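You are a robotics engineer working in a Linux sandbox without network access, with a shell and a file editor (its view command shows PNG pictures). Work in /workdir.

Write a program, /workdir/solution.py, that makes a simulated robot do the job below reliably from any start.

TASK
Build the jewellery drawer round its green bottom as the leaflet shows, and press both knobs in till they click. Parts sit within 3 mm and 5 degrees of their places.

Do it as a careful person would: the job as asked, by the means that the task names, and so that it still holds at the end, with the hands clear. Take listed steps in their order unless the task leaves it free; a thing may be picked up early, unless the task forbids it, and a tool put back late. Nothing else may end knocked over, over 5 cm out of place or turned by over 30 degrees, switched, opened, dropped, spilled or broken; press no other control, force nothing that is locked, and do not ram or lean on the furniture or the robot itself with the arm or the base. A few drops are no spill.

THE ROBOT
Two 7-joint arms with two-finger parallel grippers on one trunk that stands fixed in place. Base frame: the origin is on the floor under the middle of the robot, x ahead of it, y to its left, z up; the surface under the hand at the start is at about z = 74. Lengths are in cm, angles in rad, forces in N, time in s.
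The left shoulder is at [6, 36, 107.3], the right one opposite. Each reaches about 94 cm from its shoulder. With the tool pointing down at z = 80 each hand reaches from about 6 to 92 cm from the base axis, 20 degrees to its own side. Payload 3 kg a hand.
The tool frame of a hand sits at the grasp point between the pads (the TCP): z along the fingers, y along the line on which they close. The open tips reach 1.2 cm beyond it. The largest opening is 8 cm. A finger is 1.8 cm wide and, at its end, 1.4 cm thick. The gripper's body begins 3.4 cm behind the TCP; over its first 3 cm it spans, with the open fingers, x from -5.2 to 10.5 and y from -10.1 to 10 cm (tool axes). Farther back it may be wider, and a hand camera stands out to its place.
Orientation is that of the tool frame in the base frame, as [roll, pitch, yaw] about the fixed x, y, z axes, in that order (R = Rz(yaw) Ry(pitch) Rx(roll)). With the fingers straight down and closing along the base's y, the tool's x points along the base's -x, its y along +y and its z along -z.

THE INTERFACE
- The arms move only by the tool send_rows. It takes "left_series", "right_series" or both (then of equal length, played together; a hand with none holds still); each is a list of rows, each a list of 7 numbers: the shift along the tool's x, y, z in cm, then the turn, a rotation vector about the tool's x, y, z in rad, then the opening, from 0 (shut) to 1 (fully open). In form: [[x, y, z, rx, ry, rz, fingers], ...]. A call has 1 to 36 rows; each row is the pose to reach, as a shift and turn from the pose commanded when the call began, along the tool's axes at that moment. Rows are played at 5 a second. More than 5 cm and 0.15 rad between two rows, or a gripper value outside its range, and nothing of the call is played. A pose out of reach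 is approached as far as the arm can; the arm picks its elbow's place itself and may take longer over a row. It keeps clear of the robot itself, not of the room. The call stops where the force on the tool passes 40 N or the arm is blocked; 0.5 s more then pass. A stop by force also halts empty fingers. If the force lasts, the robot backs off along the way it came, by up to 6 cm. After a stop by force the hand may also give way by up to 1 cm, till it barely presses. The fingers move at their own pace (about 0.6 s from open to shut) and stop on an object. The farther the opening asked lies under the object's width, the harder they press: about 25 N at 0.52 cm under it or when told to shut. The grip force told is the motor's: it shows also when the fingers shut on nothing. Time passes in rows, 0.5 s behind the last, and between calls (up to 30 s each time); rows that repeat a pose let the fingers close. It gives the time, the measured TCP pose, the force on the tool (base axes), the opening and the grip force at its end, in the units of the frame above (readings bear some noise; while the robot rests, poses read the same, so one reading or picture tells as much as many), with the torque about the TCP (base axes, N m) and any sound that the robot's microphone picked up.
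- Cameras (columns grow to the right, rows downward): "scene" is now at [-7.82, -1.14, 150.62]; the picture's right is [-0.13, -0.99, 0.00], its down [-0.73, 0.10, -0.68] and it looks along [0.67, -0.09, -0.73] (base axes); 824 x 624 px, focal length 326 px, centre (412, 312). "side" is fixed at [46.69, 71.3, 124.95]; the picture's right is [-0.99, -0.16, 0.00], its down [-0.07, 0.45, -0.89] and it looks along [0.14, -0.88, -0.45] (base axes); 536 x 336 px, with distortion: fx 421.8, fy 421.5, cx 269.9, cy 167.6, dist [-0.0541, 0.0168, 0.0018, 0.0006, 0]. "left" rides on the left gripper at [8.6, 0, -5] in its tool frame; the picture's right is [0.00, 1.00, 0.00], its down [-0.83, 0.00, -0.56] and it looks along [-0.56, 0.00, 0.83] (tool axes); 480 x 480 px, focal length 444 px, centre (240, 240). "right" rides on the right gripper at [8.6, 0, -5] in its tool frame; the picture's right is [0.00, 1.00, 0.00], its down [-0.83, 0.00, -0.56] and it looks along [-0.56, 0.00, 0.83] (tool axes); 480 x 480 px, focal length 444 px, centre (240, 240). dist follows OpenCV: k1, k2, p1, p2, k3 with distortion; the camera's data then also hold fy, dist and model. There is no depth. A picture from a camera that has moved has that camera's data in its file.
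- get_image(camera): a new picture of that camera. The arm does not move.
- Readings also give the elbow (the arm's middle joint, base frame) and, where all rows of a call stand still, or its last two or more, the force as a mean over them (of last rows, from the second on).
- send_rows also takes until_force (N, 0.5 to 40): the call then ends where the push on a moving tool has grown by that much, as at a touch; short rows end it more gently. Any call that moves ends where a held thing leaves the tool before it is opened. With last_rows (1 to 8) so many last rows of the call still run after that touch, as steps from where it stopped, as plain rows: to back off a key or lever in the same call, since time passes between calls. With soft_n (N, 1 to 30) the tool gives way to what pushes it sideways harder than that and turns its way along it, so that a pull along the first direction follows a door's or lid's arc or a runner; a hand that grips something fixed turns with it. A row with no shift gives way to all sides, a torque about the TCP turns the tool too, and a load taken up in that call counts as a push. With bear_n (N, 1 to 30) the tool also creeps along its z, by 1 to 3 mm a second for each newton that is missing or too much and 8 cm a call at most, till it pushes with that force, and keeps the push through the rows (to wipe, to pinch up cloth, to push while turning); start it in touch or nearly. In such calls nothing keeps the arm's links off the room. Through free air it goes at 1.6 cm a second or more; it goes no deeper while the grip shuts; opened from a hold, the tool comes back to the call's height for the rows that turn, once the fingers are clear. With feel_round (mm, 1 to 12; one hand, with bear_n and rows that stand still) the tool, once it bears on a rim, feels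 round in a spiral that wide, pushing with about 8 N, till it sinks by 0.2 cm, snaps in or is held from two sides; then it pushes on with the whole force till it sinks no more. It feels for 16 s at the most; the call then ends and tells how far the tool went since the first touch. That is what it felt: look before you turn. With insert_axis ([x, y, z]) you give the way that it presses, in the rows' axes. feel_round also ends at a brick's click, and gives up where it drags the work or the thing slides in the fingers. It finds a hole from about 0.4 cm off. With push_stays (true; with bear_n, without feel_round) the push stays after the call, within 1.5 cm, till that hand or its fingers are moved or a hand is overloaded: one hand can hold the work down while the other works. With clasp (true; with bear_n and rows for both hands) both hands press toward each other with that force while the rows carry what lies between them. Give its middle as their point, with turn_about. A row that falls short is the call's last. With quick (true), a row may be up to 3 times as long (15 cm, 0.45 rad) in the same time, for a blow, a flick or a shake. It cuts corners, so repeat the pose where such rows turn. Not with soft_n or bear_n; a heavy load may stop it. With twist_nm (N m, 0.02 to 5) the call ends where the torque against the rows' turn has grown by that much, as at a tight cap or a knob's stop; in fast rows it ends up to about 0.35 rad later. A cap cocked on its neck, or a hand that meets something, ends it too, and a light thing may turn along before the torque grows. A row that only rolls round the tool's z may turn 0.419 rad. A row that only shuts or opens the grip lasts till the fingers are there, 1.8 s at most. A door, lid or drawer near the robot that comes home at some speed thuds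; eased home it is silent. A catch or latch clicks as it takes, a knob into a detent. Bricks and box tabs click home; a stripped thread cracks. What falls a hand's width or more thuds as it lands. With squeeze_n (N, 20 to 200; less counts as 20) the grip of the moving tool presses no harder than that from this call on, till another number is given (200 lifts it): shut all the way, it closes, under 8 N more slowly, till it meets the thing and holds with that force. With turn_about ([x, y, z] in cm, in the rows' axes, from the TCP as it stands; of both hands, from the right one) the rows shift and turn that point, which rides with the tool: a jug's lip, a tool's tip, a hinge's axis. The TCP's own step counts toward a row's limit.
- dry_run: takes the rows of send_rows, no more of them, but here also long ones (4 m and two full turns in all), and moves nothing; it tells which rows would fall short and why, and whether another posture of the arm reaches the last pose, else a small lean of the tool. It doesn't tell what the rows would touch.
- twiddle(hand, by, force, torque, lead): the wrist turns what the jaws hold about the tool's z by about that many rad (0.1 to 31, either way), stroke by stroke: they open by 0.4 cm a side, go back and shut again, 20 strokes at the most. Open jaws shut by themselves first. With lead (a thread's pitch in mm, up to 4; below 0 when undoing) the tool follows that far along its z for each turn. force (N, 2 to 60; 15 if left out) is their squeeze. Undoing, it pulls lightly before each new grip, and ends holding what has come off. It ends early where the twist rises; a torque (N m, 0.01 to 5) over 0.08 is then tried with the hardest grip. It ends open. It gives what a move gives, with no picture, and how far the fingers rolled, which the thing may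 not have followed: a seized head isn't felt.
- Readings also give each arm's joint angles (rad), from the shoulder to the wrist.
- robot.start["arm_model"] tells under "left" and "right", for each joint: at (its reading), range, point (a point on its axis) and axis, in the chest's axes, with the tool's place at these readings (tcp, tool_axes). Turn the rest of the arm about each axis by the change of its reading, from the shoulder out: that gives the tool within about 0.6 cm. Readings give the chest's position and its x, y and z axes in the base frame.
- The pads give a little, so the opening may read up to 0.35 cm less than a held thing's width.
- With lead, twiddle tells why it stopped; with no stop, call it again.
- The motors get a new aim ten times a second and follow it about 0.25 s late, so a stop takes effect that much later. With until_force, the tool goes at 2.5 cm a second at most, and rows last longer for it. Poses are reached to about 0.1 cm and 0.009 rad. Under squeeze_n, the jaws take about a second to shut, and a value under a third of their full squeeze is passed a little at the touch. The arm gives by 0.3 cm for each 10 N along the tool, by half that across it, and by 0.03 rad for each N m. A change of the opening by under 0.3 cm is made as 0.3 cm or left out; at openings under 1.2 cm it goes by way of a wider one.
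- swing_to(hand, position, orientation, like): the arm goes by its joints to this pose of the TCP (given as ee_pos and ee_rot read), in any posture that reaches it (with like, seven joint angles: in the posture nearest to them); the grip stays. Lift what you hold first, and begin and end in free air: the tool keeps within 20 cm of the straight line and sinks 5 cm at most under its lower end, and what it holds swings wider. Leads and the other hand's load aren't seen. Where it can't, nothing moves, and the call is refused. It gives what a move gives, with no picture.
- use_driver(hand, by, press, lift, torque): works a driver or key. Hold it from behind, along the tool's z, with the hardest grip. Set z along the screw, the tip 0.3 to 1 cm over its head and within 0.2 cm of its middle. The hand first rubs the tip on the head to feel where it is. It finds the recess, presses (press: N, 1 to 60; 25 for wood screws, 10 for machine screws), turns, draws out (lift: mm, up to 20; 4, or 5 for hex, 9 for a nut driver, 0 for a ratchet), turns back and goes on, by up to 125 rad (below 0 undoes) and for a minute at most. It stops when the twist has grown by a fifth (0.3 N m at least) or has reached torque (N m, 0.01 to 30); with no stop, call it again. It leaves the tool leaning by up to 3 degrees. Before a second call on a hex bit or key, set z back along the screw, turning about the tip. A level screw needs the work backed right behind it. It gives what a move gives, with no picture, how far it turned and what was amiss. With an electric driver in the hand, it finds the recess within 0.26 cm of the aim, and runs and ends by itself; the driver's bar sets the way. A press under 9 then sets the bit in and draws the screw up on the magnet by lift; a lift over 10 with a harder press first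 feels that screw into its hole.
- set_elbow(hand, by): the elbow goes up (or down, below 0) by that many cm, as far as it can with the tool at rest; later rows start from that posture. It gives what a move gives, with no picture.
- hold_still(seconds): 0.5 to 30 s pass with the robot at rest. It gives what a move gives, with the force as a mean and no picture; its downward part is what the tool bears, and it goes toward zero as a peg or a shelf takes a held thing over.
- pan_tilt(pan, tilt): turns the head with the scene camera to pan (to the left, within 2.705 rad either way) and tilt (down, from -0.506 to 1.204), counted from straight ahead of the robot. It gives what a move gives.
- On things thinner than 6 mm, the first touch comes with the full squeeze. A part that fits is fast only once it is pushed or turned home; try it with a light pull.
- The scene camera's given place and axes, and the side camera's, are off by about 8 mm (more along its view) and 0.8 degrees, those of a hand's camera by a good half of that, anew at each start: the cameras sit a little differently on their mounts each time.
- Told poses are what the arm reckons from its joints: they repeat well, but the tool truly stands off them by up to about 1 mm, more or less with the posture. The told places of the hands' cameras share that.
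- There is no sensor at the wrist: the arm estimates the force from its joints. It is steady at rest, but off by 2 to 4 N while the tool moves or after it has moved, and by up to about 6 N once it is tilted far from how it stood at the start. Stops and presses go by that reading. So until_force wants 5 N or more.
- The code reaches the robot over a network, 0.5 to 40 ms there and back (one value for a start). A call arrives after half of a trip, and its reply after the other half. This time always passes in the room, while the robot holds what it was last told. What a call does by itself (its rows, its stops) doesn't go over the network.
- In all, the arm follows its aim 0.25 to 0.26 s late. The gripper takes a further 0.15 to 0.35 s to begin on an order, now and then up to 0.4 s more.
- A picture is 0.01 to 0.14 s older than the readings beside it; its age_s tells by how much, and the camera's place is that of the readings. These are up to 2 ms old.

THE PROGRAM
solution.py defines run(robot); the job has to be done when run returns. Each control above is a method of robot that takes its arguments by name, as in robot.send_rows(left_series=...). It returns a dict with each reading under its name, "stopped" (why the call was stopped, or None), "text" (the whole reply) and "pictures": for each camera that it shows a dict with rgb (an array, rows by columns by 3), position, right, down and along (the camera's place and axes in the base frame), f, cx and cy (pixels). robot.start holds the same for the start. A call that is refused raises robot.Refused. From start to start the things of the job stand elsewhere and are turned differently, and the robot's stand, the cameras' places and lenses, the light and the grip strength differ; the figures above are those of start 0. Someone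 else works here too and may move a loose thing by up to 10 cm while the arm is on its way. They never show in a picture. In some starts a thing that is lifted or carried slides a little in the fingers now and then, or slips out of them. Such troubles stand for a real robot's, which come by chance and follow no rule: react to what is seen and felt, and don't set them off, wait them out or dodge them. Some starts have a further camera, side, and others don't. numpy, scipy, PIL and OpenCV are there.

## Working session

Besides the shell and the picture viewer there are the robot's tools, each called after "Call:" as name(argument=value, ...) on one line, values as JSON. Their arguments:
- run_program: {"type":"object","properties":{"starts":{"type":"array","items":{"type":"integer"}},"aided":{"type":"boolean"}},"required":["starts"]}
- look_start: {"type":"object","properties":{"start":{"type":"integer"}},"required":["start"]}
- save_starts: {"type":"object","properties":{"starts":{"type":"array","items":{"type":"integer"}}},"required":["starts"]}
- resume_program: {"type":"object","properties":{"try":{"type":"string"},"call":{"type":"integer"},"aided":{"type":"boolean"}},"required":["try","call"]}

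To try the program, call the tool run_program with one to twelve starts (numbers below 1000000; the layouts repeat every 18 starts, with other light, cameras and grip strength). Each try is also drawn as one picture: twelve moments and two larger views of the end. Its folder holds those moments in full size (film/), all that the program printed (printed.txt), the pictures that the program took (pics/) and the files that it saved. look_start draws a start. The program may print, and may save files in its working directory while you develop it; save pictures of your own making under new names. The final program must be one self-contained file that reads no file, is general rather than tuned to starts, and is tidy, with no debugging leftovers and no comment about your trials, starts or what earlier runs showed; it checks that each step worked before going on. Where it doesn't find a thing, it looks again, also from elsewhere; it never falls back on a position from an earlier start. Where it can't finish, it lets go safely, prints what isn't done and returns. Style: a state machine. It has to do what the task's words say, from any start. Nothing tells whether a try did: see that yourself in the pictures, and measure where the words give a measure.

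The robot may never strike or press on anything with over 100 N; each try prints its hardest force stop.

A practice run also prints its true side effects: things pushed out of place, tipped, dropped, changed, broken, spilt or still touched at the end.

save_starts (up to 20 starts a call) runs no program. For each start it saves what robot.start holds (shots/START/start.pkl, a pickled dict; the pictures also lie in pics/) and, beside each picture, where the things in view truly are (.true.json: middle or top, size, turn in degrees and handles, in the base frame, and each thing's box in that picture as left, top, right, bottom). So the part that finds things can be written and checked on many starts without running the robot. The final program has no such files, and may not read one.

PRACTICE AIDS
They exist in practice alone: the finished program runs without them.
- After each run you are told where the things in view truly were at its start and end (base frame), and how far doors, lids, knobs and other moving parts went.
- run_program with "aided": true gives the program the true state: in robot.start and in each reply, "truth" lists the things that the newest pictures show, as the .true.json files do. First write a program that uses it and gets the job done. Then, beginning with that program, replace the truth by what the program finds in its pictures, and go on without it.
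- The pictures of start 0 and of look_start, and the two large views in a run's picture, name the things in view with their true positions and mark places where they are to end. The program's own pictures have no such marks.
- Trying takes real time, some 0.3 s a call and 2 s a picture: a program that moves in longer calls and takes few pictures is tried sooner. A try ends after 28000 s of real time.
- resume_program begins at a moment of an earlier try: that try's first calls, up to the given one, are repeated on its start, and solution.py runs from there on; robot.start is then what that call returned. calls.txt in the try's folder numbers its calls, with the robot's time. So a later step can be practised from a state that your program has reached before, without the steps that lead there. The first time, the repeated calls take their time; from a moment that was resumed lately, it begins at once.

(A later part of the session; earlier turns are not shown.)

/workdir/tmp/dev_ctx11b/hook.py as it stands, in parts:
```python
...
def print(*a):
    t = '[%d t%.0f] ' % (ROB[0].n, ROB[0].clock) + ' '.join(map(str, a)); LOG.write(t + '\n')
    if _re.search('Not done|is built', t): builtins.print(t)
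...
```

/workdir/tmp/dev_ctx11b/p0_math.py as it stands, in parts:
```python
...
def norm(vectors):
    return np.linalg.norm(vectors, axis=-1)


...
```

Call:
run_program(starts=[128,129,130,131,132,133,134,135,136,137,138,139])

```text
start 128: the program ran to its end; ended at 2116 s after 1530 calls; force stops 0; side effects: none; picture: runs/040_start128/film.png
truly, at the start (base frame, cm): lined drawer bottom middle [76.5, -1.7, 74.2], turned -92.0 degrees; drawer face middle [60.9, 0.3, 76.5], turned -87.0 degrees; drawer end middle [56.2, -2.0, 76.8], turned -90.0 degrees; drawer side middle [78.3, 19.5, 76.8], turned -90.0 degrees; short divider middle [78.3, 28.0, 75.6], turned -90.0 degrees; drawer side middle [78.3, 15.0, 76.8], turned -90.0 degrees; short divider middle [78.3, 23.8, 75.6], turned -90.0 degrees; long divider middle [65.8, 22.5, 75.6], turned -90.0 degrees; ring roll middle [83.7, -16.5, 75.4], turned 81.0 degrees; ring roll middle [55.5, -22.8, 75.4], turned -129.0 degrees; ring roll middle [65.9, -15.4, 75.4], turned 70.0 degrees; watch pillow middle [86.4, -35.9, 75.8], turned -13.0 degrees; small cover middle [65.6, -25.5, 74.5], turned -165.0 degrees; drawer pull middle [56.3, 13.4, 76.1], turned -166.0 degrees; small cover middle [77.3, -39.5, 74.5], turned 12.0 degrees; drawer pull middle [53.0, -14.2, 76.1], turned 3.0 degrees
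truly, at the end (base frame, cm): lined drawer bottom middle [70.0, -0.9, 74.2], turned -91.0 degrees; drawer face middle [63.3, -0.8, 76.5], turned -91.0 degrees; drawer end middle [76.5, -1.1, 76.5], turned -91.0 degrees; drawer side middle [70.9, 8.8, 76.5], turned -91.0 degrees; short divider middle [70.0, -4.1, 75.7], turned -91.0 degrees; drawer side middle [70.6, -10.8, 76.5], turned -92.0 degrees; short divider middle [70.2, 2.3, 75.7], turned -91.0 degrees; long divider middle [70.1, -0.9, 75.7], turned -91.0 degrees; ring roll middle [67.1, 5.6, 75.9], turned 89.0 degrees; ring roll middle [65.2, 5.6, 75.9], turned -91.0 degrees; ring roll middle [68.9, 5.5, 75.9], turned 89.0 degrees; watch pillow middle [66.8, -7.3, 76.3], turned -91.0 degrees; small cover middle [67.0, -0.8, 76.9], turned -91.0 degrees; drawer pull middle [62.0, 5.0, 76.9], turned -91.0 degrees; small cover middle [73.1, -1.0, 76.9], turned 89.0 degrees; drawer pull middle [61.9, -6.6, 76.9], turned -91.0 degrees
the front roll stands high
the knob is caught 0.80 cm over its seat
lower: the knob has slipped out of the fingers
found the knob at [ 76.9 -37.   74.7]
the knob has moved 0.40 cm in the fingers
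align: the knob sits too far askew in the fingers
approach: the pull has slipped out of the fingers
search: the pull is not in sight
search: the pull is not in sight
search: the pull is not in sight
search: the pull is not in sight
found the pull at [58.4 -8.9 76.4]
pick: the pull is not in the fingers, which have shut to 0.0 cm
found the pull at [59.8 -8.8 75. ]
the pull has moved 0.26 cm in the fingers
The drawer is built and both knobs have clicked.

start 129: the program ran to its end; ended at 1069 s after 814 calls; force stops 0; side effects: none; picture: runs/040_start129/film.png
truly, at the start (base frame, cm): lined drawer bottom middle [68.6, -4.4, 74.2], turned -86.0 degrees; drawer face middle [52.5, -5.4, 76.5], turned -88.0 degrees; drawer end middle [46.2, -7.0, 76.8], turned -90.0 degrees; drawer side middle [68.3, 14.5, 76.8], turned -90.0 degrees; short divider middle [68.3, 23.0, 75.6], turned -90.0 degrees; drawer side middle [68.3, 10.0, 76.8], turned -90.0 degrees; short divider middle [68.3, 18.8, 75.6], turned -90.0 degrees; long divider middle [55.8, 17.5, 75.6], turned -90.0 degrees; ring roll middle [69.8, -24.5, 75.4], turned 39.0 degrees; ring roll middle [71.9, -37.9, 75.4], turned -56.0 degrees; ring roll middle [68.5, -31.2, 75.4], turned -21.0 degrees; watch pillow middle [54.7, -39.1, 75.8], turned 51.0 degrees; small cover middle [51.9, -25.2, 74.5], turned -18.0 degrees; drawer pull middle [51.2, 16.1, 76.1], turned 120.0 degrees; small cover middle [45.5, -37.1, 74.5], turned -100.0 degrees; drawer pull middle [50.0, 11.2, 76.1], turned -20.0 degrees
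truly, at the end (base frame, cm): lined drawer bottom middle [68.7, -4.6, 74.2], turned -86.0 degrees; drawer face middle [62.0, -5.0, 76.5], turned -86.0 degrees; drawer end middle [75.1, -4.1, 76.5], turned -86.0 degrees; drawer side middle [68.8, 5.3, 76.5], turned -86.0 degrees; short divider middle [69.0, -7.7, 75.7], turned -86.0 degrees; drawer side middle [70.1, -14.3, 76.5], turned -86.0 degrees; short divider middle [68.6, -1.3, 75.7], turned -86.0 degrees; long divider middle [68.8, -4.5, 75.7], turned -86.0 degrees; ring roll middle [67.1, 1.8, 75.9], turned 94.0 degrees; ring roll middle [63.3, 1.5, 75.9], turned -86.0 degrees; ring roll middle [65.2, 1.7, 75.9], turned 94.0 degrees; watch pillow middle [66.0, -11.2, 76.3], turned 94.0 degrees; small cover middle [65.6, -4.8, 76.9], turned -86.0 degrees; drawer pull middle [61.0, -10.9, 76.9], turned -86.0 degrees; small cover middle [71.8, -4.3, 76.9], turned -86.0 degrees; drawer pull middle [60.3, 0.7, 76.9], turned -86.0 degrees
The drawer is built and both knobs have clicked.

start 130: the program ran to its end; ended at 1399 s after 1049 calls; force stops 0; side effects: none; picture: runs/040_start130/film.png
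truly, at the start (base frame, cm): lined drawer bottom middle [63.1, 5.0, 74.2], turned 91.0 degrees; drawer face middle [46.1, 13.1, 76.5], turned -91.0 degrees; drawer end middle [41.2, 3.0, 76.8], turned -90.0 degrees; drawer side middle [63.3, 24.5, 76.8], turned -90.0 degrees; short divider middle [63.3, 33.0, 75.6], turned -90.0 degrees; drawer side middle [63.3, 20.0, 76.8], turned -90.0 degrees; short divider middle [63.3, 28.8, 75.6], turned -90.0 degrees; long divider middle [50.8, 27.5, 75.6], turned -90.0 degrees; ring roll middle [55.7, -13.9, 75.4], turned 16.0 degrees; ring roll middle [47.9, -7.1, 75.4], turned 25.0 degrees; ring roll middle [76.0, -24.9, 75.4], turned 27.0 degrees; watch pillow middle [64.9, -32.6, 75.8], turned -132.0 degrees; small cover middle [46.3, -17.0, 74.5], turned -76.0 degrees; drawer pull middle [53.3, 30.4, 76.1], turned 4.0 degrees; small cover middle [66.6, -18.4, 74.5], turned 138.0 degrees; drawer pull middle [52.2, -1.9, 76.1], turned 90.0 degrees
truly, at the end (base frame, cm): lined drawer bottom middle [61.2, 4.9, 74.2], turned 91.0 degrees; drawer face middle [54.5, 4.8, 76.5], turned -89.0 degrees; drawer end middle [67.6, 5.1, 76.5], turned -89.0 degrees; drawer side middle [61.7, 14.7, 76.5], turned -88.0 degrees; short divider middle [61.3, 1.7, 75.7], turned -88.0 degrees; drawer side middle [62.1, -4.9, 76.5], turned -89.0 degrees; short divider middle [61.2, 8.1, 75.7], turned -88.0 degrees; long divider middle [61.2, 4.9, 75.8], turned -89.0 degrees; ring roll middle [58.1, 11.3, 75.9], turned 91.0 degrees; ring roll middle [59.9, 11.3, 75.9], turned 91.0 degrees; ring roll middle [56.1, 11.2, 75.9], turned 91.0 degrees; watch pillow middle [58.2, -1.6, 76.3], turned -89.0 degrees; small cover middle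 [64.3, 5.0, 76.9], turned -89.0 degrees; drawer pull middle [53.0, 10.5, 76.9], turned -89.0 degrees; small cover middle [58.0, 4.8, 76.9], turned 91.0 degrees; drawer pull middle [53.2, -1.1, 76.9], turned -89.0 degrees
the front roll stands high
approach: the knob has slipped out of the fingers
found the knob at [ 42.1 -29.3  74.7]
approach: the pull has slipped out of the fingers
search: the right arm did not get there: out of reach
found the pull at [50.4  7.2 74.6]
The drawer is built and both knobs have clicked.

start 131: the program ran to its end; ended at 1349 s after 1029 calls; force stops 0; side effects: none; picture: runs/040_start131/film.png
truly, at the start (base frame, cm): lined drawer bottom middle [62.8, 1.0, 74.2], turned -93.0 degrees; drawer face middle [46.7, 6.0, 76.5], turned -84.0 degrees; drawer end middle [41.2, 3.0, 76.8], turned -90.0 degrees; drawer side middle [63.3, 24.5, 76.8], turned -90.0 degrees; short divider middle [63.3, 33.0, 75.6], turned -90.0 degrees; drawer side middle [63.3, 20.0, 76.8], turned -90.0 degrees; short divider middle [63.3, 28.8, 75.6], turned -90.0 degrees; long divider middle [50.8, 27.5, 75.6], turned -90.0 degrees; ring roll middle [41.8, -17.0, 75.4], turned 124.0 degrees; ring roll middle [63.2, -18.1, 75.4], turned -94.0 degrees; ring roll middle [71.0, -20.8, 75.4], turned -1.0 degrees; watch pillow middle [65.1, -34.1, 75.8], turned -21.0 degrees; small cover middle [52.4, -16.2, 74.5], turned 113.0 degrees; drawer pull middle [44.9, 23.5, 76.1], turned -129.0 degrees; small cover middle [40.4, -27.3, 74.5], turned 92.0 degrees; drawer pull middle [67.7, 15.0, 76.1], turned 33.0 degrees
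truly, at the end (base frame, cm): lined drawer bottom middle [55.8, 4.1, 74.2], turned -93.0 degrees; drawer face middle [49.1, 4.4, 76.5], turned -93.0 degrees; drawer end middle [62.3, 3.8, 76.5], turned -93.0 degrees; drawer side middle [57.1, 13.9, 76.5], turned -92.0 degrees; short divider middle [56.0, 7.3, 75.7], turned -92.0 degrees; drawer side middle [56.0, -5.8, 76.5], turned -93.0 degrees; short divider middle [55.7, 0.9, 75.7], turned 87.0 degrees; long divider middle [55.9, 4.1, 75.7], turned -93.0 degrees; ring roll middle [53.1, 10.7, 75.9], turned 87.0 degrees; ring roll middle [54.9, 10.6, 75.9], turned -93.0 degrees; ring roll middle [51.2, 10.7, 75.9], turned 87.0 degrees; watch pillow middle [52.4, -2.1, 76.3], turned 87.0 degrees; small cover middle [52.8, 4.2, 76.9], turned 87.0 degrees; drawer pull middle [47.5, -1.3, 76.9], turned -93.0 degrees; small cover middle [59.0, 4.0, 76.9], turned 87.0 degrees; drawer pull middle [48.1, 10.3, 76.9], turned -93.0 degrees
the right side has moved 1.38 cm in the fingers
approach: the short divider has slipped out of the fingers
found the short divider at [62.2 23.4 75.5]
pick: the left arm did not get there: out of reach
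pick: the short divider is not where it was
found the short divider at [ 65.6 -13.9  74.3]
the roll has moved 0.30 cm in the fingers
pick: the roll is not where it was
found the roll at [ 44.2 -12.1  75.4]
the roll has moved 0.58 cm in the fingers
The drawer is built and both knobs have clicked.

start 132: the program ran to its end; ended at 1265 s after 951 calls; force stops 0; side effects: none; picture: runs/040_start132/film.png
truly, at the start (base frame, cm): lined drawer bottom middle [67.0, -8.2, 74.2], turned -80.0 degrees; drawer face middle [56.0, -2.0, 76.5], turned -93.0 degrees; drawer end middle [51.2, -7.0, 76.8], turned -90.0 degrees; drawer side middle [73.3, 14.5, 76.8], turned -90.0 degrees; short divider middle [73.3, 23.0, 75.6], turned -90.0 degrees; drawer side middle [73.3, 10.0, 76.8], turned -90.0 degrees; short divider middle [73.3, 18.8, 75.6], turned -90.0 degrees; long divider middle [60.8, 17.5, 75.6], turned -90.0 degrees; ring roll middle [68.7, -26.9, 75.4], turned -147.0 degrees; ring roll middle [59.5, -32.9, 75.4], turned -18.0 degrees; ring roll middle [58.5, -25.7, 75.4], turned -90.0 degrees; watch pillow middle [89.3, -40.4, 75.8], turned 77.0 degrees; small cover middle [69.6, -43.2, 74.5], turned -58.0 degrees; drawer pull middle [47.1, 9.7, 76.1], turned 104.0 degrees; small cover middle [52.0, -42.4, 74.5], turned -63.0 degrees; drawer pull middle [79.9, 3.8, 76.1], turned 123.0 degrees
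truly, at the end (base frame, cm): lined drawer bottom middle [64.2, -5.3, 74.2], turned -89.0 degrees; drawer face middle [57.6, -5.3, 76.5], turned -89.0 degrees; drawer end middle [70.7, -5.2, 76.5], turned -89.0 degrees; drawer side middle [64.9, 4.5, 76.5], turned -90.0 degrees; short divider middle [64.4, -8.5, 75.7], turned -90.0 degrees; drawer side middle [65.1, -15.1, 76.5], turned -90.0 degrees; short divider middle [64.3, -2.1, 75.7], turned -90.0 degrees; long divider middle [64.3, -5.3, 75.7], turned -89.0 degrees; ring roll middle [61.1, 1.1, 75.9], turned -90.0 degrees; ring roll middle [59.3, 1.1, 75.9], turned -89.0 degrees; ring roll middle [63.0, 1.1, 75.9], turned -89.0 degrees; watch pillow middle [61.2, -11.8, 76.3], turned -89.0 degrees; small cover middle [67.4, -5.3, 76.9], turned 91.0 degrees; drawer pull middle [56.3, -11.1, 76.9], turned -89.0 degrees; small cover middle [61.2, -5.2, 76.9], turned -89.0 degrees; drawer pull middle [56.1, 0.5, 76.9], turned -89.0 degrees
approach: the roll has slipped out of the fingers
found the roll at [ 59.6 -28.1  75.4]
the pillow has moved 2.21 cm in the fingers
align: the pillow sits too far askew in the fingers
let_go: the pillow is not where it was
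found the pillow at [ 92.6 -41.2  75.8]
The drawer is built and both knobs have clicked.

start 133: the program ran to its end; ended at 1156 s after 908 calls; force stops 0; side effects: none; picture: runs/040_start133/film.png
truly, at the start (base frame, cm): lined drawer bottom middle [64.7, -10.7, 74.2], turned -84.0 degrees; drawer face middle [47.6, -12.0, 76.5], turned -90.0 degrees; drawer end middle [41.2, -12.0, 76.8], turned -90.0 degrees; drawer side middle [63.3, 9.5, 76.8], turned -90.0 degrees; short divider middle [63.3, 18.0, 75.6], turned -90.0 degrees; drawer side middle [63.3, 5.0, 76.8], turned -90.0 degrees; short divider middle [63.3, 13.8, 75.6], turned -90.0 degrees; long divider middle [50.8, 12.5, 75.6], turned -90.0 degrees; ring roll middle [52.8, -1.7, 75.4], turned -126.0 degrees; ring roll middle [63.3, -31.8, 75.4], turned -106.0 degrees; ring roll middle [58.4, -25.8, 75.4], turned -4.0 degrees; watch pillow middle [84.5, -33.4, 75.8], turned 160.0 degrees; small cover middle [44.1, -35.1, 74.5], turned -166.0 degrees; drawer pull middle [76.7, 21.0, 76.1], turned -50.0 degrees; small cover middle [44.9, -45.1, 74.5], turned 21.0 degrees; drawer pull middle [62.9, 24.2, 76.1], turned 175.0 degrees
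truly, at the end (base frame, cm): lined drawer bottom middle [61.0, -10.0, 74.2], turned -93.0 degrees; drawer face middle [54.4, -9.6, 76.5], turned -93.0 degrees; drawer end middle [67.6, -10.4, 76.5], turned -93.0 degrees; drawer side middle [62.4, -0.3, 76.5], turned -93.0 degrees; short divider middle [61.0, -13.2, 75.7], turned -93.0 degrees; drawer side middle [61.3, -19.8, 76.5], turned -93.0 degrees; short divider middle [61.4, -6.8, 75.7], turned -93.0 degrees; long divider middle [61.2, -10.0, 75.7], turned -93.0 degrees; ring roll middle [56.5, -3.3, 75.9], turned -93.0 degrees; ring roll middle [58.4, -3.5, 75.9], turned -93.0 degrees; ring roll middle [60.2, -3.6, 75.9], turned 87.0 degrees; watch pillow middle [57.6, -16.3, 76.3], turned 87.0 degrees; small cover middle [58.1, -9.9, 76.9], turned -93.0 degrees; drawer pull middle [52.7, -15.3, 76.9], turned -93.0 degrees; small cover middle [64.3, -10.3, 76.9], turned 87.0 degrees; drawer pull middle [53.3, -3.8, 76.9], turned -93.0 degrees
the pillow has moved 0.61 cm in the fingers
the knob is caught 0.60 cm over its seat
the knob is caught 0.59 cm over its seat
the knob is caught 0.50 cm over its seat
the knob is caught 0.63 cm over its seat
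the knob has moved 0.24 cm in the fingers
the pull is caught 1.71 cm over its seat
the pull is caught 1.73 cm over its seat
the pull is caught 1.78 cm over its seat
the pull is caught 1.79 cm over its seat
the pull is caught 1.75 cm over its seat
the pull is caught 1.72 cm over its seat
back_out: the pull does not go in
The drawer is built and both knobs have clicked.

start 134: the program ran to its end; ended at 1136 s after 871 calls; force stops 0; side effects: none; picture: runs/040_start134/film.png
truly, at the start (base frame, cm): lined drawer bottom middle [72.0, -1.2, 74.2], turned -114.0 degrees; drawer face middle [59.3, -3.3, 76.5], turned -90.0 degrees; drawer end middle [51.2, -2.0, 76.8], turned -90.0 degrees; drawer side middle [73.3, 19.5, 76.8], turned -90.0 degrees; short divider middle [73.3, 28.0, 75.6], turned -90.0 degrees; drawer side middle [73.3, 15.0, 76.8], turned -90.0 degrees; short divider middle [73.3, 23.8, 75.6], turned -90.0 degrees; long divider middle [60.8, 22.5, 75.6], turned -90.0 degrees; ring roll middle [70.0, -17.5, 75.4], turned -127.0 degrees; ring roll middle [77.3, -19.9, 75.4], turned 154.0 degrees; ring roll middle [76.4, -31.9, 75.4], turned 62.0 degrees; watch pillow middle [86.8, -33.5, 75.8], turned -129.0 degrees; small cover middle [54.3, -24.1, 74.5], turned -133.0 degrees; drawer pull middle [57.3, 14.8, 76.1], turned -53.0 degrees; small cover middle [55.4, -33.7, 74.5], turned 87.0 degrees; drawer pull middle [49.9, 11.6, 76.1], turned -129.0 degrees
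truly, at the end (base frame, cm): lined drawer bottom middle [67.2, -1.7, 74.2], turned -90.0 degrees; drawer face middle [60.6, -1.7, 76.5], turned -90.0 degrees; drawer end middle [73.7, -1.7, 76.5], turned -90.0 degrees; drawer side middle [68.0, 8.1, 76.5], turned -90.0 degrees; short divider middle [67.3, -4.9, 75.7], turned -90.0 degrees; drawer side middle [68.0, -11.5, 76.5], turned -90.0 degrees; short divider middle [67.4, 1.5, 75.7], turned -90.0 degrees; long divider middle [67.3, -1.7, 75.7], turned -90.0 degrees; ring roll middle [66.1, 4.7, 75.9], turned -90.0 degrees; ring roll middle [64.2, 4.7, 75.9], turned -90.0 degrees; ring roll middle [62.3, 4.7, 75.9], turned 90.0 degrees; watch pillow middle [64.1, -8.2, 76.3], turned -90.0 degrees; small cover middle [64.2, -1.6, 76.9], turned 90.0 degrees; drawer pull middle [59.2, 4.1, 76.9], turned -90.0 degrees; small cover middle [70.4, -1.6, 76.9], turned 90.0 degrees; drawer pull middle [59.2, -7.5, 76.9], turned -90.0 degrees
the end has moved 0.25 cm in the fingers
approach: the end has to be gripped anew
the roll has moved 0.38 cm in the fingers
pick: the cover is not where it was
found the cover at [ 61.3 -19.2  74.5]
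the knob is caught 0.57 cm over its seat
The drawer is built and both knobs have clicked.

start 135: the program ran to its end; ended at 1084 s after 844 calls; force stops 0; side effects: none; picture: runs/040_start135/film.png
truly, at the start (base frame, cm): lined drawer bottom middle [55.0, -12.6, 74.2], turned -97.0 degrees; drawer face middle [42.6, -8.4, 76.5], turned -87.0 degrees; drawer end middle [36.2, -12.0, 76.8], turned -90.0 degrees; drawer side middle [58.3, 9.5, 76.8], turned -90.0 degrees; short divider middle [58.3, 18.0, 75.6], turned -90.0 degrees; drawer side middle [58.3, 5.0, 76.8], turned -90.0 degrees; short divider middle [58.3, 13.8, 75.6], turned -90.0 degrees; long divider middle [45.8, 12.5, 75.6], turned -90.0 degrees; ring roll middle [41.1, -48.9, 75.4], turned 80.0 degrees; ring roll middle [41.1, -27.6, 75.4], turned -56.0 degrees; ring roll middle [57.3, -34.2, 75.4], turned -145.0 degrees; watch pillow middle [73.1, -37.2, 75.8], turned 163.0 degrees; small cover middle [34.9, -36.3, 74.5], turned 83.0 degrees; drawer pull middle [52.2, 23.2, 76.1], turned -111.0 degrees; small cover middle [43.5, -40.4, 74.5], turned -91.0 degrees; drawer pull middle [36.8, 11.0, 76.1], turned -125.0 degrees
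truly, at the end (base frame, cm): lined drawer bottom middle [55.8, -12.8, 74.2], turned -97.0 degrees; drawer face middle [49.2, -12.0, 76.5], turned -97.0 degrees; drawer end middle [62.2, -13.6, 76.5], turned -97.0 degrees; drawer side middle [57.8, -3.2, 76.5], turned -97.0 degrees; short divider middle [55.5, -16.0, 75.7], turned -97.0 degrees; drawer side middle [55.3, -22.6, 76.5], turned -97.0 degrees; short divider middle [56.3, -9.6, 75.7], turned -97.0 degrees; long divider middle [55.9, -12.8, 75.7], turned -97.0 degrees; ring roll middle [51.7, -5.8, 75.9], turned 83.0 degrees; ring roll middle [55.4, -6.3, 75.9], turned -97.0 degrees; ring roll middle [53.6, -6.0, 75.9], turned -97.0 degrees; watch pillow middle [51.9, -18.7, 76.3], turned 83.0 degrees; small cover middle [58.9, -13.1, 76.9], turned 83.0 degrees; drawer pull middle [47.0, -17.6, 76.9], turned -97.0 degrees; small cover middle [52.7, -12.4, 76.9], turned -97.0 degrees; drawer pull middle [48.5, -6.1, 76.9], turned -98.0 degrees
the knob has moved 0.25 cm in the fingers
pick: the face is not where it was
found the face at [39.7 -8.4 75.7]
The drawer is built and both knobs have clicked.

start 136: the program ran to its end; ended at 1430 s after 1082 calls; force stops 1, the hardest at 40 N; side effects: none; picture: runs/040_start136/film.png
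truly, at the start (base frame, cm): lined drawer bottom middle [71.6, 6.3, 74.2], turned 88.0 degrees; drawer face middle [50.5, -1.4, 76.5], turned -94.0 degrees; drawer end middle [46.2, 3.0, 76.8], turned -90.0 degrees; drawer side middle [68.3, 24.5, 76.8], turned -90.0 degrees; short divider middle [68.3, 33.0, 75.6], turned -90.0 degrees; drawer side middle [68.3, 20.0, 76.8], turned -90.0 degrees; short divider middle [68.3, 28.8, 75.6], turned -90.0 degrees; long divider middle [55.8, 27.5, 75.6], turned -90.0 degrees; ring roll middle [54.6, -23.3, 75.4], turned 128.0 degrees; ring roll middle [75.3, -10.6, 75.4], turned -167.0 degrees; ring roll middle [86.0, -19.6, 75.4], turned -88.0 degrees; watch pillow middle [71.7, -25.2, 75.8], turned 160.0 degrees; small cover middle [60.7, -14.8, 74.5], turned 117.0 degrees; drawer pull middle [48.0, 22.8, 76.1], turned -5.0 degrees; small cover middle [45.9, -30.3, 74.5], turned 7.0 degrees; drawer pull middle [44.9, 31.8, 76.1], turned 135.0 degrees
truly, at the end (base frame, cm): lined drawer bottom middle [65.1, 2.2, 74.2], turned 89.0 degrees; drawer face middle [58.5, 2.3, 76.5], turned -91.0 degrees; drawer end middle [71.6, 2.2, 76.5], turned -91.0 degrees; drawer side middle [66.0, 12.0, 76.5], turned -91.0 degrees; short divider middle [65.2, -1.0, 75.7], turned -91.0 degrees; drawer side middle [65.8, -7.6, 76.5], turned -91.0 degrees; long divider middle [65.2, 2.3, 75.7], turned -91.0 degrees; ring roll middle [62.2, 8.7, 75.9], turned 89.0 degrees; ring roll middle [64.0, 8.7, 75.9], turned -91.0 degrees; ring roll middle [60.3, 8.7, 75.9], turned -91.0 degrees; watch pillow middle [62.0, -4.1, 76.3], turned 89.0 degrees; small cover middle [62.1, 2.3, 76.9], turned 89.0 degrees; drawer pull middle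 [57.2, 8.1, 76.9], turned -91.0 degrees; small cover middle [68.4, 2.2, 76.9], turned 89.0 degrees; drawer pull middle [57.0, -3.5, 76.9], turned -91.0 degrees; ebony knob middle [68.4, 2.2, 77.8], turned -174.0 degrees
the short divider has moved 0.92 cm in the fingers
the roll has moved 0.33 cm in the fingers
the knob has moved 0.41 cm in the fingers
the knob is caught 0.37 cm over its seat
the back knob is not in its place
found the knob at [68.4  3.1 78.1]
the knob is caught 0.56 cm over its seat
the knob is caught 0.57 cm over its seat
the knob is caught 0.54 cm over its seat
the knob is caught 0.57 cm over its seat
the knob is caught 0.57 cm over its seat
the knob is caught 0.35 cm over its seat
back_out: the knob does not go in
set_down: the knob has slipped out of the fingers
found the knob at [ 62.8 -17.9  74.7]
approach: the pull has slipped out of the fingers
found the pull at [50.8 11.7 75. ]
The drawer is built and both knobs have clicked.

start 137: the program ran to its end; ended at 1102 s after 834 calls; force stops 1, the hardest at 40 N; side effects: none; picture: runs/040_start137/film.png
truly, at the start (base frame, cm): lined drawer bottom middle [67.9, -2.2, 74.2], turned -95.0 degrees; drawer face middle [53.8, -2.1, 76.5], turned 100.0 degrees; drawer end middle [46.2, -2.0, 76.8], turned -90.0 degrees; drawer side middle [68.3, 19.5, 76.8], turned -90.0 degrees; short divider middle [68.3, 28.0, 75.6], turned -90.0 degrees; drawer side middle [68.3, 15.0, 76.8], turned -90.0 degrees; short divider middle [68.3, 23.8, 75.6], turned -90.0 degrees; long divider middle [55.8, 22.5, 75.6], turned -90.0 degrees; ring roll middle [64.6, -16.9, 75.4], turned -24.0 degrees; ring roll middle [78.4, -28.0, 75.4], turned -12.0 degrees; ring roll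 middle [45.4, -31.7, 75.4], turned -142.0 degrees; watch pillow middle [76.2, -35.4, 75.8], turned 152.0 degrees; small cover middle [48.0, -19.5, 74.5], turned -152.0 degrees; drawer pull middle [45.8, 21.4, 76.1], turned -170.0 degrees; small cover middle [53.7, -29.1, 74.5], turned -112.0 degrees; drawer pull middle [50.1, 30.5, 76.1], turned 46.0 degrees
truly, at the end (base frame, cm): lined drawer bottom middle [66.2, -1.3, 74.2], turned -98.0 degrees; drawer face middle [59.6, -0.3, 76.5], turned -98.0 degrees; drawer end middle [72.6, -2.1, 76.5], turned -98.0 degrees; drawer side middle [68.4, 8.3, 76.5], turned -98.0 degrees; short divider middle [65.8, -4.4, 75.7], turned -98.0 degrees; drawer side middle [65.5, -11.1, 76.5], turned -98.0 degrees; short divider middle [66.8, 1.9, 75.7], turned -98.0 degrees; long divider middle [66.3, -1.2, 75.7], turned -98.0 degrees; ring roll middle [66.0, 5.3, 75.9], turned 82.0 degrees; ring roll middle [64.2, 5.5, 75.9], turned 82.0 degrees; ring roll middle [62.3, 5.8, 75.9], turned -99.0 degrees; watch pillow middle [62.2, -7.2, 76.3], turned 82.0 degrees; small cover middle [63.1, -0.8, 76.9], turned -98.0 degrees; drawer pull middle [59.1, 5.6, 76.9], turned -98.0 degrees; small cover middle [69.4, -1.7, 76.9], turned -98.0 degrees; drawer pull middle [57.4, -5.8, 76.9], turned -99.0 degrees
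the front roll stands high
the front roll stands high
found the roll at [62.1  6.3 75.9]
The drawer is built and both knobs have clicked.

start 138: the program ran to its end; ended at 1227 s after 930 calls; force stops 0; side effects: none; picture: runs/040_start138/film.png
truly, at the start (base frame, cm): lined drawer bottom middle [69.1, 6.2, 74.2], turned -89.0 degrees; drawer face middle [52.0, 0.4, 76.5], turned -86.0 degrees; drawer end middle [46.2, 3.0, 76.8], turned -90.0 degrees; drawer side middle [68.3, 24.5, 76.8], turned -90.0 degrees; short divider middle [68.3, 33.0, 75.6], turned -90.0 degrees; drawer side middle [68.3, 20.0, 76.8], turned -90.0 degrees; short divider middle [68.3, 28.8, 75.6], turned -90.0 degrees; long divider middle [55.8, 27.5, 75.6], turned -90.0 degrees; ring roll middle [52.5, -14.2, 75.4], turned -5.0 degrees; ring roll middle [44.0, -22.8, 75.4], turned 121.0 degrees; ring roll middle [70.4, -11.4, 75.4], turned -103.0 degrees; watch pillow middle [44.6, -13.8, 75.8], turned -175.0 degrees; small cover middle [52.9, -22.6, 74.5], turned 23.0 degrees; drawer pull middle [41.5, 32.8, 76.1], turned -19.0 degrees; small cover middle [53.4, -34.1, 74.5], turned 141.0 degrees; drawer pull middle [56.2, 13.6, 76.1], turned -30.0 degrees
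truly, at the end (base frame, cm): lined drawer bottom middle [57.8, 3.8, 74.2], turned -91.0 degrees; drawer face middle [51.0, 3.9, 76.5], turned -91.0 degrees; drawer end middle [64.1, 3.8, 76.5], turned -91.0 degrees; drawer side middle [58.6, 13.6, 76.5], turned -90.0 degrees; short divider middle [57.7, 0.6, 75.7], turned -91.0 degrees; drawer side middle [58.3, -6.0, 76.5], turned -91.0 degrees; short divider middle [57.8, 7.1, 75.7], turned -90.0 degrees; long divider middle [57.8, 3.9, 75.7], turned -91.0 degrees; ring roll middle [56.6, 10.3, 75.9], turned 89.0 degrees; ring roll middle [52.8, 10.3, 75.9], turned 89.0 degrees; ring roll middle [54.8, 10.3, 75.9], turned -91.0 degrees; watch pillow middle [54.5, -2.6, 76.3], turned 89.0 degrees; small cover middle [54.7, 3.9, 76.9], turned 89.0 degrees; drawer pull middle [49.5, -1.9, 76.9], turned -91.0 degrees; small cover middle [60.8, 3.9, 76.9], turned 89.0 degrees; drawer pull middle [49.7, 9.7, 76.9], turned -91.0 degrees
slide_bottom: the bottom is not where it was
found the bottom at [57.9  3.8 74.3]
found the face at [51.1  0.3 76.5]
The drawer is built and both knobs have clicked.

start 139: the program ran to its end; ended at 1066 s after 842 calls; force stops 0; side effects: none; picture: runs/040_start139/film.png
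truly, at the start (base frame, cm): lined drawer bottom middle [62.7, -15.2, 74.2], turned -96.0 degrees; drawer face middle [48.4, -11.7, 76.5], turned -106.0 degrees; drawer end middle [41.2, -7.0, 76.8], turned -90.0 degrees; drawer side middle [63.3, 14.5, 76.8], turned -90.0 degrees; short divider middle [63.3, 23.0, 75.6], turned -90.0 degrees; drawer side middle [63.3, 10.0, 76.8], turned -90.0 degrees; short divider middle [63.3, 18.8, 75.6], turned -90.0 degrees; long divider middle [50.8, 17.5, 75.6], turned -90.0 degrees; ring roll middle [63.9, -41.8, 75.4], turned -167.0 degrees; ring roll middle [74.5, -36.8, 75.4], turned 141.0 degrees; ring roll middle [64.2, -34.3, 75.4], turned -174.0 degrees; watch pillow middle [49.7, -38.8, 75.8], turned -16.0 degrees; small cover middle [39.0, -30.4, 74.5], turned 114.0 degrees; drawer pull middle [45.2, 11.9, 76.1], turned -124.0 degrees; small cover middle [39.4, -40.6, 74.5], turned -73.0 degrees; drawer pull middle [67.5, 3.4, 76.1], turned -124.0 degrees
truly, at the end (base frame, cm): lined drawer bottom middle [58.6, -10.4, 74.2], turned -97.0 degrees; drawer face middle [52.0, -9.6, 76.5], turned -97.0 degrees; drawer end middle [65.0, -11.1, 76.5], turned -97.0 degrees; drawer side middle [60.5, -0.7, 76.5], turned -97.0 degrees; short divider middle [58.3, -13.5, 75.7], turned -97.0 degrees; drawer side middle [58.1, -20.2, 76.5], turned -97.0 degrees; short divider middle [59.1, -7.1, 75.7], turned -97.0 degrees; long divider middle [58.7, -10.3, 75.7], turned -97.0 degrees; ring roll middle [54.5, -3.4, 75.9], turned -97.0 degrees; ring roll middle [56.3, -3.6, 75.9], turned -97.0 degrees; ring roll middle [58.1, -3.8, 75.9], turned -97.0 degrees; watch pillow middle [54.7, -16.4, 76.3], turned -97.0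 degrees; small cover middle [55.6, -9.9, 76.9], turned 83.0 degrees; drawer pull middle [49.9, -15.1, 76.9], turned -97.0 degrees; small cover middle [61.8, -10.6, 76.9], turned -97.0 degrees; drawer pull middle [51.3, -3.6, 76.9], turned -97.0 degrees
the long divider has moved 0.50 cm in the fingers
the knob is caught 0.47 cm over its seat
the knob is caught 0.42 cm over its seat
approach: the pull has slipped out of the fingers
found the pull at [44.9  9.  74.6]
The drawer is built and both knobs have clicked.
```

```bash
cd /workdir && cp solution.py tmp/final_b.py && cat dev/score.py | head -70; ls runs/040_start136 runs/040_start136/film; cat runs/040_start136/printed.txt | head -40
```

```text
import sys,glob,pickle,re,numpy as np
def score(d):
    D=pickle.load(open(d+'/debug.pkl','rb'));L=open(d+'/log.txt').read()
    last={}
    for n in sorted(D['views']):
        T=D['views'][n]['truth']
        if sum(t['name'] in('drawer side','drawer face','drawer end','lined drawer bottom') for t in T)>=4: last=T
    out=''
    if last:
        b=[t for t in last if t['name']=='lined drawer bottom'][0];a=np.radians(b['yaw']);a=a if np.sin(a)<0 else a+np.pi
        R=np.array([[np.cos(a),np.sin(a),0],[-np.sin(a),np.cos(a),0],[0,0,1]])
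        P={'drawer face':[(0,-6.7,2.5)],'drawer end':[(0,6.4,2.5)],'drawer side':[(-9.8,.7,2.5),(9.8,.7,2.5)],'long divider':[(0,0,1.75)],'short divider':[(-3.2,0,1.75),(3.2,0,1.75)],'ring roll':[(-6.4,v,1.85) for v in(-1.25,-3.1,-4.95)],'watch pillow':[(6.4,-3.1,2.3)],'small cover':[(0,-3.1,2.9),(0,3.1,2.9)],'drawer pull':[(-5.8,-8,2.9),(5.8,-8,2.9)],'ebony knob':[(0,-3.1,3.75),(0,3.1,3.75)]}
        E=[]
        for t in last:
            if t['name'] in P:
                p=R@(np.array(t['centre'])-[*b['centre'][:2],74]);e=min(np.linalg.norm(p-q) for q in P[t['name']]);dy=(t['yaw']-b['yaw']+90)%180-90
                E.append((e,t['name'],t['tilt'],0 if 'knob' in t['name'] else dy))
        out='%d parts seen, worst %.2f %s tilt %d yaw %d'%(len(E),*max(E)[:2],max(e[2] for e in E),max(abs(e[3]) for e in E))
    print(d.split('/')[-1],out,'snaps',L.count('heard: snap'))
    for l in L.split('\n'):
        m=re.search(r'FLAW (.*): off \[(.*)\] turned (.*) support (.*) free (.*) rise (.*) proud',l)
        if m:
            if max(map(abs,map(float,m[2].split())))<.17 and float(m[4])>.45 and float(m[5])-float(m[4])<.12: continue
            print('   ',l[:170])
        elif l.startswith('['): print('   ',l[:170])
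        elif 'Error' in l or 'File "' in l or 'REFUSED' in l: print('   ',l[:170])
    if ' FLIP' in L: print('    FLIP x',L.count(' FLIP'))
for p in sys.argv[1:]:
    for d in sorted(glob.glob(f'/workdir/runs/{p}*/debug.pkl')): score(d[:-10])
runs/040_start136:
calls.txt
film
film.png
pics
printed.txt
solution.py

runs/040_start136/film:
00_0s.png
01_37s.png
02_116s.png
03_164s.png
04_229s.png
05_352s.png
06_487s.png
07_750s.png
08_880s.png
09_1030s.png
10_1274s.png
11_1430s.png
the short divider has moved 0.92 cm in the fingers
the roll has moved 0.33 cm in the fingers
the knob has moved 0.41 cm in the fingers
the knob is caught 0.37 cm over its seat
the back knob is not in its place
found the knob at [68.4  3.1 78.1]
the knob is caught 0.56 cm over its seat
the knob is caught 0.57 cm over its seat
the knob is caught 0.54 cm over its seat
the knob is caught 0.57 cm over its seat
the knob is caught 0.57 cm over its seat
the knob is caught 0.35 cm over its seat
back_out: the knob does not go in
set_down: the knob has slipped out of the fingers
found the knob at [ 62.8 -17.9  74.7]
approach: the pull has slipped out of the fingers
found the pull at [50.8 11.7 75. ]
The drawer is built and both knobs have clicked.
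```

View /workdir/runs/040_start136/film.png

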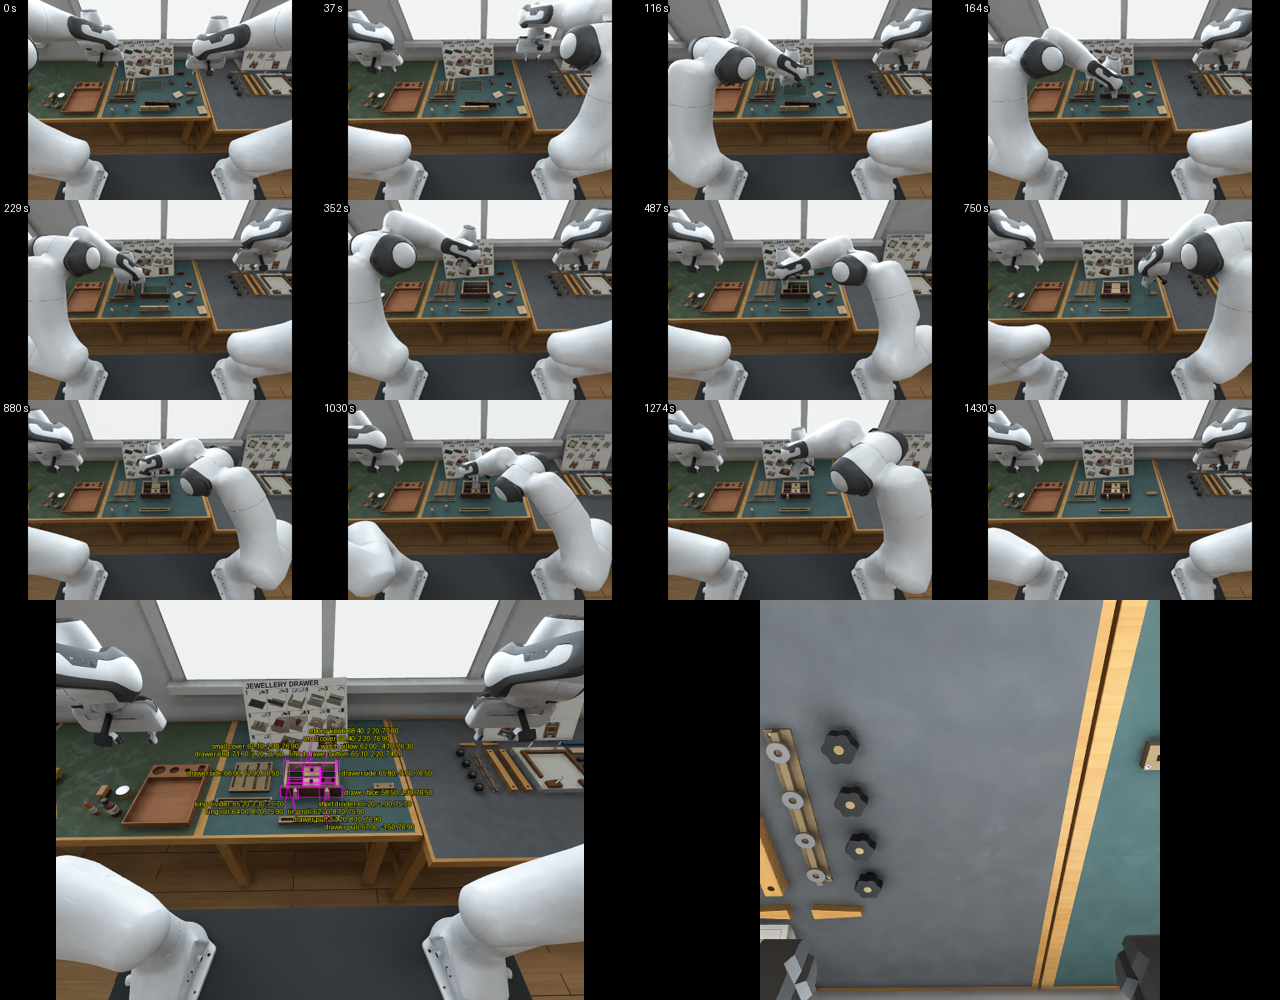

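```bash
cd /workdir && ls runs/040_start136/pics | tail -12; ls runs/040_start136/pics | wc -l; tail -5 runs/040_start136/calls.txt | cut -c1-200; grep -c -i -E "snap|click" runs/040_start*/calls.txt
cat > tmp/ends040.txt <<'EOF'
128 bottom 70.0 -0.9 -91; face 63.3 -0.8 76.5 -91; end 76.5 -1.1 76.5 -91; side 70.9 8.8 76.5 -91; short 70.0 -4.1 75.7 -91; side 70.6 -10.8 76.5 -92; short 70.2 2.3 75.7 -91; long 70.1 -0.9 75.7 -91; roll 67.1 5.6 75.9 89; roll 65.2 5.6 75.9 -91; roll 68.9 5.5 75.9 89; pillow 66.8 -7.3 76.3 -91; cover 67.0 -0.8 76.9 -91; pull 62.0 5.0 76.9 -91; cover 73.1 -1.0 76.9 89; pull 61.9 -6.6 76.9 -91
129 bottom 68.7 -4.6 -86; face 62.0 -5.0 76.5 -86; end 75.1 -4.1 76.5 -86; side 68.8 5.3 76.5 -86; short 69.0 -7.7 75.7 -86; side 70.1 -14.3 76.5 -86; short 68.6 -1.3 75.7 -86; long 68.8 -4.5 75.7 -86; roll 67.1 1.8 75.9 94; roll 63.3 1.5 75.9 -86; roll 65.2 1.7 75.9 94; pillow 66.0 -11.2 76.3 94; cover 65.6 -4.8 76.9 -86; pull 61.0 -10.9 76.9 -86; cover 71.8 -4.3 76.9 -86; pull 60.3 0.7 76.9 -86
130 bottom 61.2 4.9 91; face 54.5 4.8 76.5 -89; end 67.6 5.1 76.5 -89; side 61.7 14.7 76.5 -88; short 61.3 1.7 75.7 -88; side 62.1 -4.9 76.5 -89; short 61.2 8.1 75.7 -88; long 61.2 4.9 75.8 -89; roll 58.1 11.3 75.9 91; roll 59.9 11.3 75.9 91; roll 56.1 11.2 75.9 91; pillow 58.2 -1.6 76.3 -89; cover 64.3 5.0 76.9 -89; pull 53.0 10.5 76.9 -89; cover 58.0 4.8 76.9 91; pull 53.2 -1.1 76.9 -89
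131 bottom 55.8 4.1 -93; face 49.1 4.4 76.5 -93; end 62.3 3.8 76.5 -93; side 57.1 13.9 76.5 -92; short 56.0 7.3 75.7 -92; side 56.0 -5.8 76.5 -93; short 55.7 0.9 75.7 87; long 55.9 4.1 75.7 -93; roll 53.1 10.7 75.9 87; roll 54.9 10.6 75.9 -93; roll 51.2 10.7 75.9 87; pillow 52.4 -2.1 76.3 87; cover 52.8 4.2 76.9 87; pull 47.5 -1.3 76.9 -93; cover 59.0 4.0 76.9 87; pull 48.1 10.3 76.9 -93
132 bottom 64.2 -5.3 -89; face 57.6 -5.3 76.5 -89; end 70.7 -5.2 76.5 -89; side 64.9 4.5 76.5 -90; short 64.4 -8.5 75.7 -90; side 65.1 -15.1 76.5 -90; short 64.3 -2.1 75.7 -90; long 64.3 -5.3 75.7 -89; roll 61.1 1.1 75.9 -90; roll 59.3 1.1 75.9 -89; roll 63.0 1.1 75.9 -89; pillow 61.2 -11.8 76.3 -89; cover 67.4 -5.3 76.9 91; pull 56.3 -11.1 76.9 -89; cover 61.2 -5.2 76.9 -89; pull 56.1 0.5 76.9 -89
133 bottom 61.0 -10.0 -93; face 54.4 -9.6 76.5 -93; end 67.6 -10.4 76.5 -93; side 62.4 -0.3 76.5 -93; short 61.0 -13.2 75.7 -93; side 61.3 -19.8 76.5 -93; short 61.4 -6.8 75.7 -93; long 61.2 -10.0 75.7 -93; roll 56.5 -3.3 75.9 -93; roll 58.4 -3.5 75.9 -93; roll 60.2 -3.6 75.9 87; pillow 57.6 -16.3 76.3 87; cover 58.1 -9.9 76.9 -93; pull 52.7 -15.3 76.9 -93; cover 64.3 -10.3 76.9 87; pull 53.3 -3.8 76.9 -93
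134 bottom 67.2 -1.7 -90; face 60.6 -1.7 76.5 -90; end 73.7 -1.7 76.5 -90; side 68.0 8.1 76.5 -90; short 67.3 -4.9 75.7 -90; side 68.0 -11.5 76.5 -90; short 67.4 1.5 75.7 -90; long 67.3 -1.7 75.7 -90; roll 66.1 4.7 75.9 -90; roll 64.2 4.7 75.9 -90; roll 62.3 4.7 75.9 90; pillow 64.1 -8.2 76.3 -90; cover 64.2 -1.6 76.9 90; pull 59.2 4.1 76.9 -90; cover 70.4 -1.6 76.9 90; pull 59.2 -7.5 76.9 -90
135 bottom 55.8 -12.8 -97; face 49.2 -12.0 76.5 -97; end 62.2 -13.6 76.5 -97; side 57.8 -3.2 76.5 -97; short 55.5 -16.0 75.7 -97; side 55.3 -22.6 76.5 -97; short 56.3 -9.6 75.7 -97; long 55.9 -12.8 75.7 -97; roll 51.7 -5.8 75.9 83; roll 55.4 -6.3 75.9 -97; roll 53.6 -6.0 75.9 -97; pillow 51.9 -18.7 76.3 83; cover 58.9 -13.1 76.9 83; pull 47.0 -17.6 76.9 -97; cover 52.7 -12.4 76.9 -97; pull 48.5 -6.1 76.9 -98
136 bottom 65.1 2.2 89; face 58.5 2.3 76.5 -91; end 71.6 2.2 76.5 -91; side 66.0 12.0 76.5 -91; short 65.2 -1.0 75.7 -91; side 65.8 -7.6 76.5 -91; long 65.2 2.3 75.7 -91; roll 62.2 8.7 75.9 89; roll 64.0 8.7 75.9 -91; roll 60.3 8.7 75.9 -91; pillow 62.0 -4.1 76.3 89; cover 62.1 2.3 76.9 89; pull 57.2 8.1 76.9 -91; cover 68.4 2.2 76.9 89; pull 57.0 -3.5 76.9 -91; knob 68.4 2.2 77.8 -91
137 bottom 66.2 -1.3 -98; face 59.6 -0.3 76.5 -98; end 72.6 -2.1 76.5 -98; side 68.4 8.3 76.5 -98; short 65.8 -4.4 75.7 -98; side 65.5 -11.1 76.5 -98; short 66.8 1.9 75.7 -98; long 66.3 -1.2 75.7 -98; roll 66.0 5.3 75.9 82; roll 64.2 5.5 75.9 82; roll 62.3 5.8 75.9 -99; pillow 62.2 -7.2 76.3 82; cover 63.1 -0.8 76.9 -98; pull 59.1 5.6 76.9 -98; cover 69.4 -1.7 76.9 -98; pull 57.4 -5.8 76.9 -99
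138 bottom 57.8 3.8 -91; face 51.0 3.9 76.5 -91; end 64.1 3.8 76.5 -91; side 58.6 13.6 76.5 -90; short 57.7 0.6 75.7 -91; side 58.3 -6.0 76.5 -91; short 57.8 7.1 75.7 -90; long 57.8 3.9 75.7 -91; roll 56.6 10.3 75.9 89; roll 52.8 10.3 75.9 89; roll 54.8 10.3 75.9 -91; pillow 54.5 -2.6 76.3 89; cover 54.7 3.9 76.9 89; pull 49.5 -1.9 76.9 -91; cover 60.8 3.9 76.9 89; pull 49.7 9.7 76.9 -91
139 bottom 58.6 -10.4 -97; face 52.0 -9.6 76.5 -97; end 65.0 -11.1 76.5 -97; side 60.5 -0.7 76.5 -97; short 58.3 -13.5 75.7 -97; side 58.1 -20.2 76.5 -97; short 59.1 -7.1 75.7 -97; long 58.7 -10.3 75.7 -97; roll 54.5 -3.4 75.9 -97; roll 56.3 -3.6 75.9 -97; roll 58.1 -3.8 75.9 -97; pillow 54.7 -16.4 76.3 -97; cover 55.6 -9.9 76.9 83; pull 49.9 -15.1 76.9 -97; cover 61.8 -10.6 76.9 -97; pull 51.3 -3.6 76.9 -97
EOF
cat > tmp/ends.py <<'EOF'
import sys,numpy as np
P={'face':[(0,-6.7,2.5)],'end':[(0,6.4,2.5)],'side':[(-9.8,.7,2.5),(9.8,.7,2.5)],'long':[(0,0,1.75)],'short':[(-3.2,0,1.75),(3.2,0,1.75)],'roll':[(-6.4,v,1.85) for v in(-1.25,-3.1,-4.95)],'pillow':[(6.4,-3.1,2.3)],'cover':[(0,-3.1,2.9),(0,3.1,2.9)],'pull':[(-5.8,-8,2.9),(5.8,-8,2.9)],'knob':[(0,-3.1,3.75),(0,3.1,3.75)]}
for l in open(sys.argv[1]):
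    s,rest=l.split(' ',1);it=[x.split() for x in rest.split(';')]
    bx,by,ba=map(float,it[0][1:]);a=np.radians(ba);a=a if np.sin(a)<0 else a+np.pi
    R=np.array([[np.cos(a),np.sin(a),0],[-np.sin(a),np.cos(a),0],[0,0,1]]);E=[]
    for n,x,y,z,w in it[1:]:
        p=R@(np.array([x,y,z],float)-[bx,by,74]);d=min((p-q for q in P[n]),key=np.linalg.norm)
        E.append((round(np.linalg.norm(d),2),n,d.round(2).tolist(),abs((float(w)-ba+90)%180-90)))
    E.sort(reverse=True)
    print(s,len(E),'parts; worst',[(float(e[0]),e[1],e[2]) for e in E[:2]],'yaw',max(e[3] for e in E))
EOF
python3 tmp/ends.py tmp/ends040.txt
```

```text
973_right.json
973_right.png
979_right.json
979_right.png
988_right.json
988_right.png
990_right.json
990_right.png
993_right.json
993_right.png
995_right.json
995_right.png
578
1078 1422.8 s send_rows
1079 1423.7 s send_rows
1080 1427.5 s send_rows
1081 1428.7 s send_rows
1082 1429.8 s send_rows
runs/040_start128/calls.txt:0
runs/040_start129/calls.txt:0
runs/040_start130/calls.txt:0
runs/040_start131/calls.txt:0
runs/040_start132/calls.txt:0
runs/040_start133/calls.txt:0
runs/040_start134/calls.txt:0
runs/040_start135/calls.txt:0
runs/040_start136/calls.txt:0
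runs/040_start137/calls.txt:0
runs/040_start138/calls.txt:0
runs/040_start139/calls.txt:0
128 15 parts; worst [(0.15, 'short', [-0.0, 0.14, -0.05]), (0.13, 'end', [0.09, 0.1, 0.0])] yaw 1.0
129 15 parts; worst [(0.17, 'short', [-0.1, 0.13, -0.05]), (0.15, 'roll', [-0.1, 0.1, 0.05])] yaw 0.0
130 15 parts; worst [(0.13, 'roll', [-0.05, 0.11, 0.05]), (0.12, 'pull', [0.06, -0.1, 0.0])] yaw 1.0
131 15 parts; worst [(0.12, 'cover', [-0.07, 0.1, 0.0]), (0.11, 'long', [-0.01, 0.1, -0.05])] yaw 1.0
132 15 parts; worst [(0.19, 'roll', [-0.08, 0.16, 0.05]), (0.18, 'cover', [-0.15, 0.1, 0.0])] yaw 1.0
133 15 parts; worst [(0.25, 'cover', [0.13, 0.21, 0.0]), (0.24, 'short', [-0.02, 0.23, -0.05])] yaw 0.0
134 15 parts; worst [(0.21, 'short', [0.0, 0.2, -0.05]), (0.16, 'roll', [0.0, 0.15, 0.05])] yaw 0.0
135 15 parts; worst [(0.15, 'pull', [0.04, -0.15, 0.0]), (0.13, 'roll', [-0.08, 0.09, 0.05])] yaw 1.0
136 15 parts; worst [(0.21, 'knob', [-0.06, 0.2, 0.05]), (0.21, 'cover', [-0.06, 0.2, 0.0])] yaw 0.0
137 15 parts; worst [(0.19, 'roll', [-0.06, 0.17, 0.05]), (0.18, 'roll', [-0.11, 0.13, 0.05])] yaw 1.0
138 15 parts; worst [(0.21, 'pull', [0.04, -0.2, 0.0]), (0.2, 'pull', [0.04, -0.2, 0.0])] yaw 1.0
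139 15 parts; worst [(0.22, 'cover', [-0.19, 0.1, 0.0]), (0.17, 'short', [-0.14, 0.09, -0.05])] yaw 0.0
```

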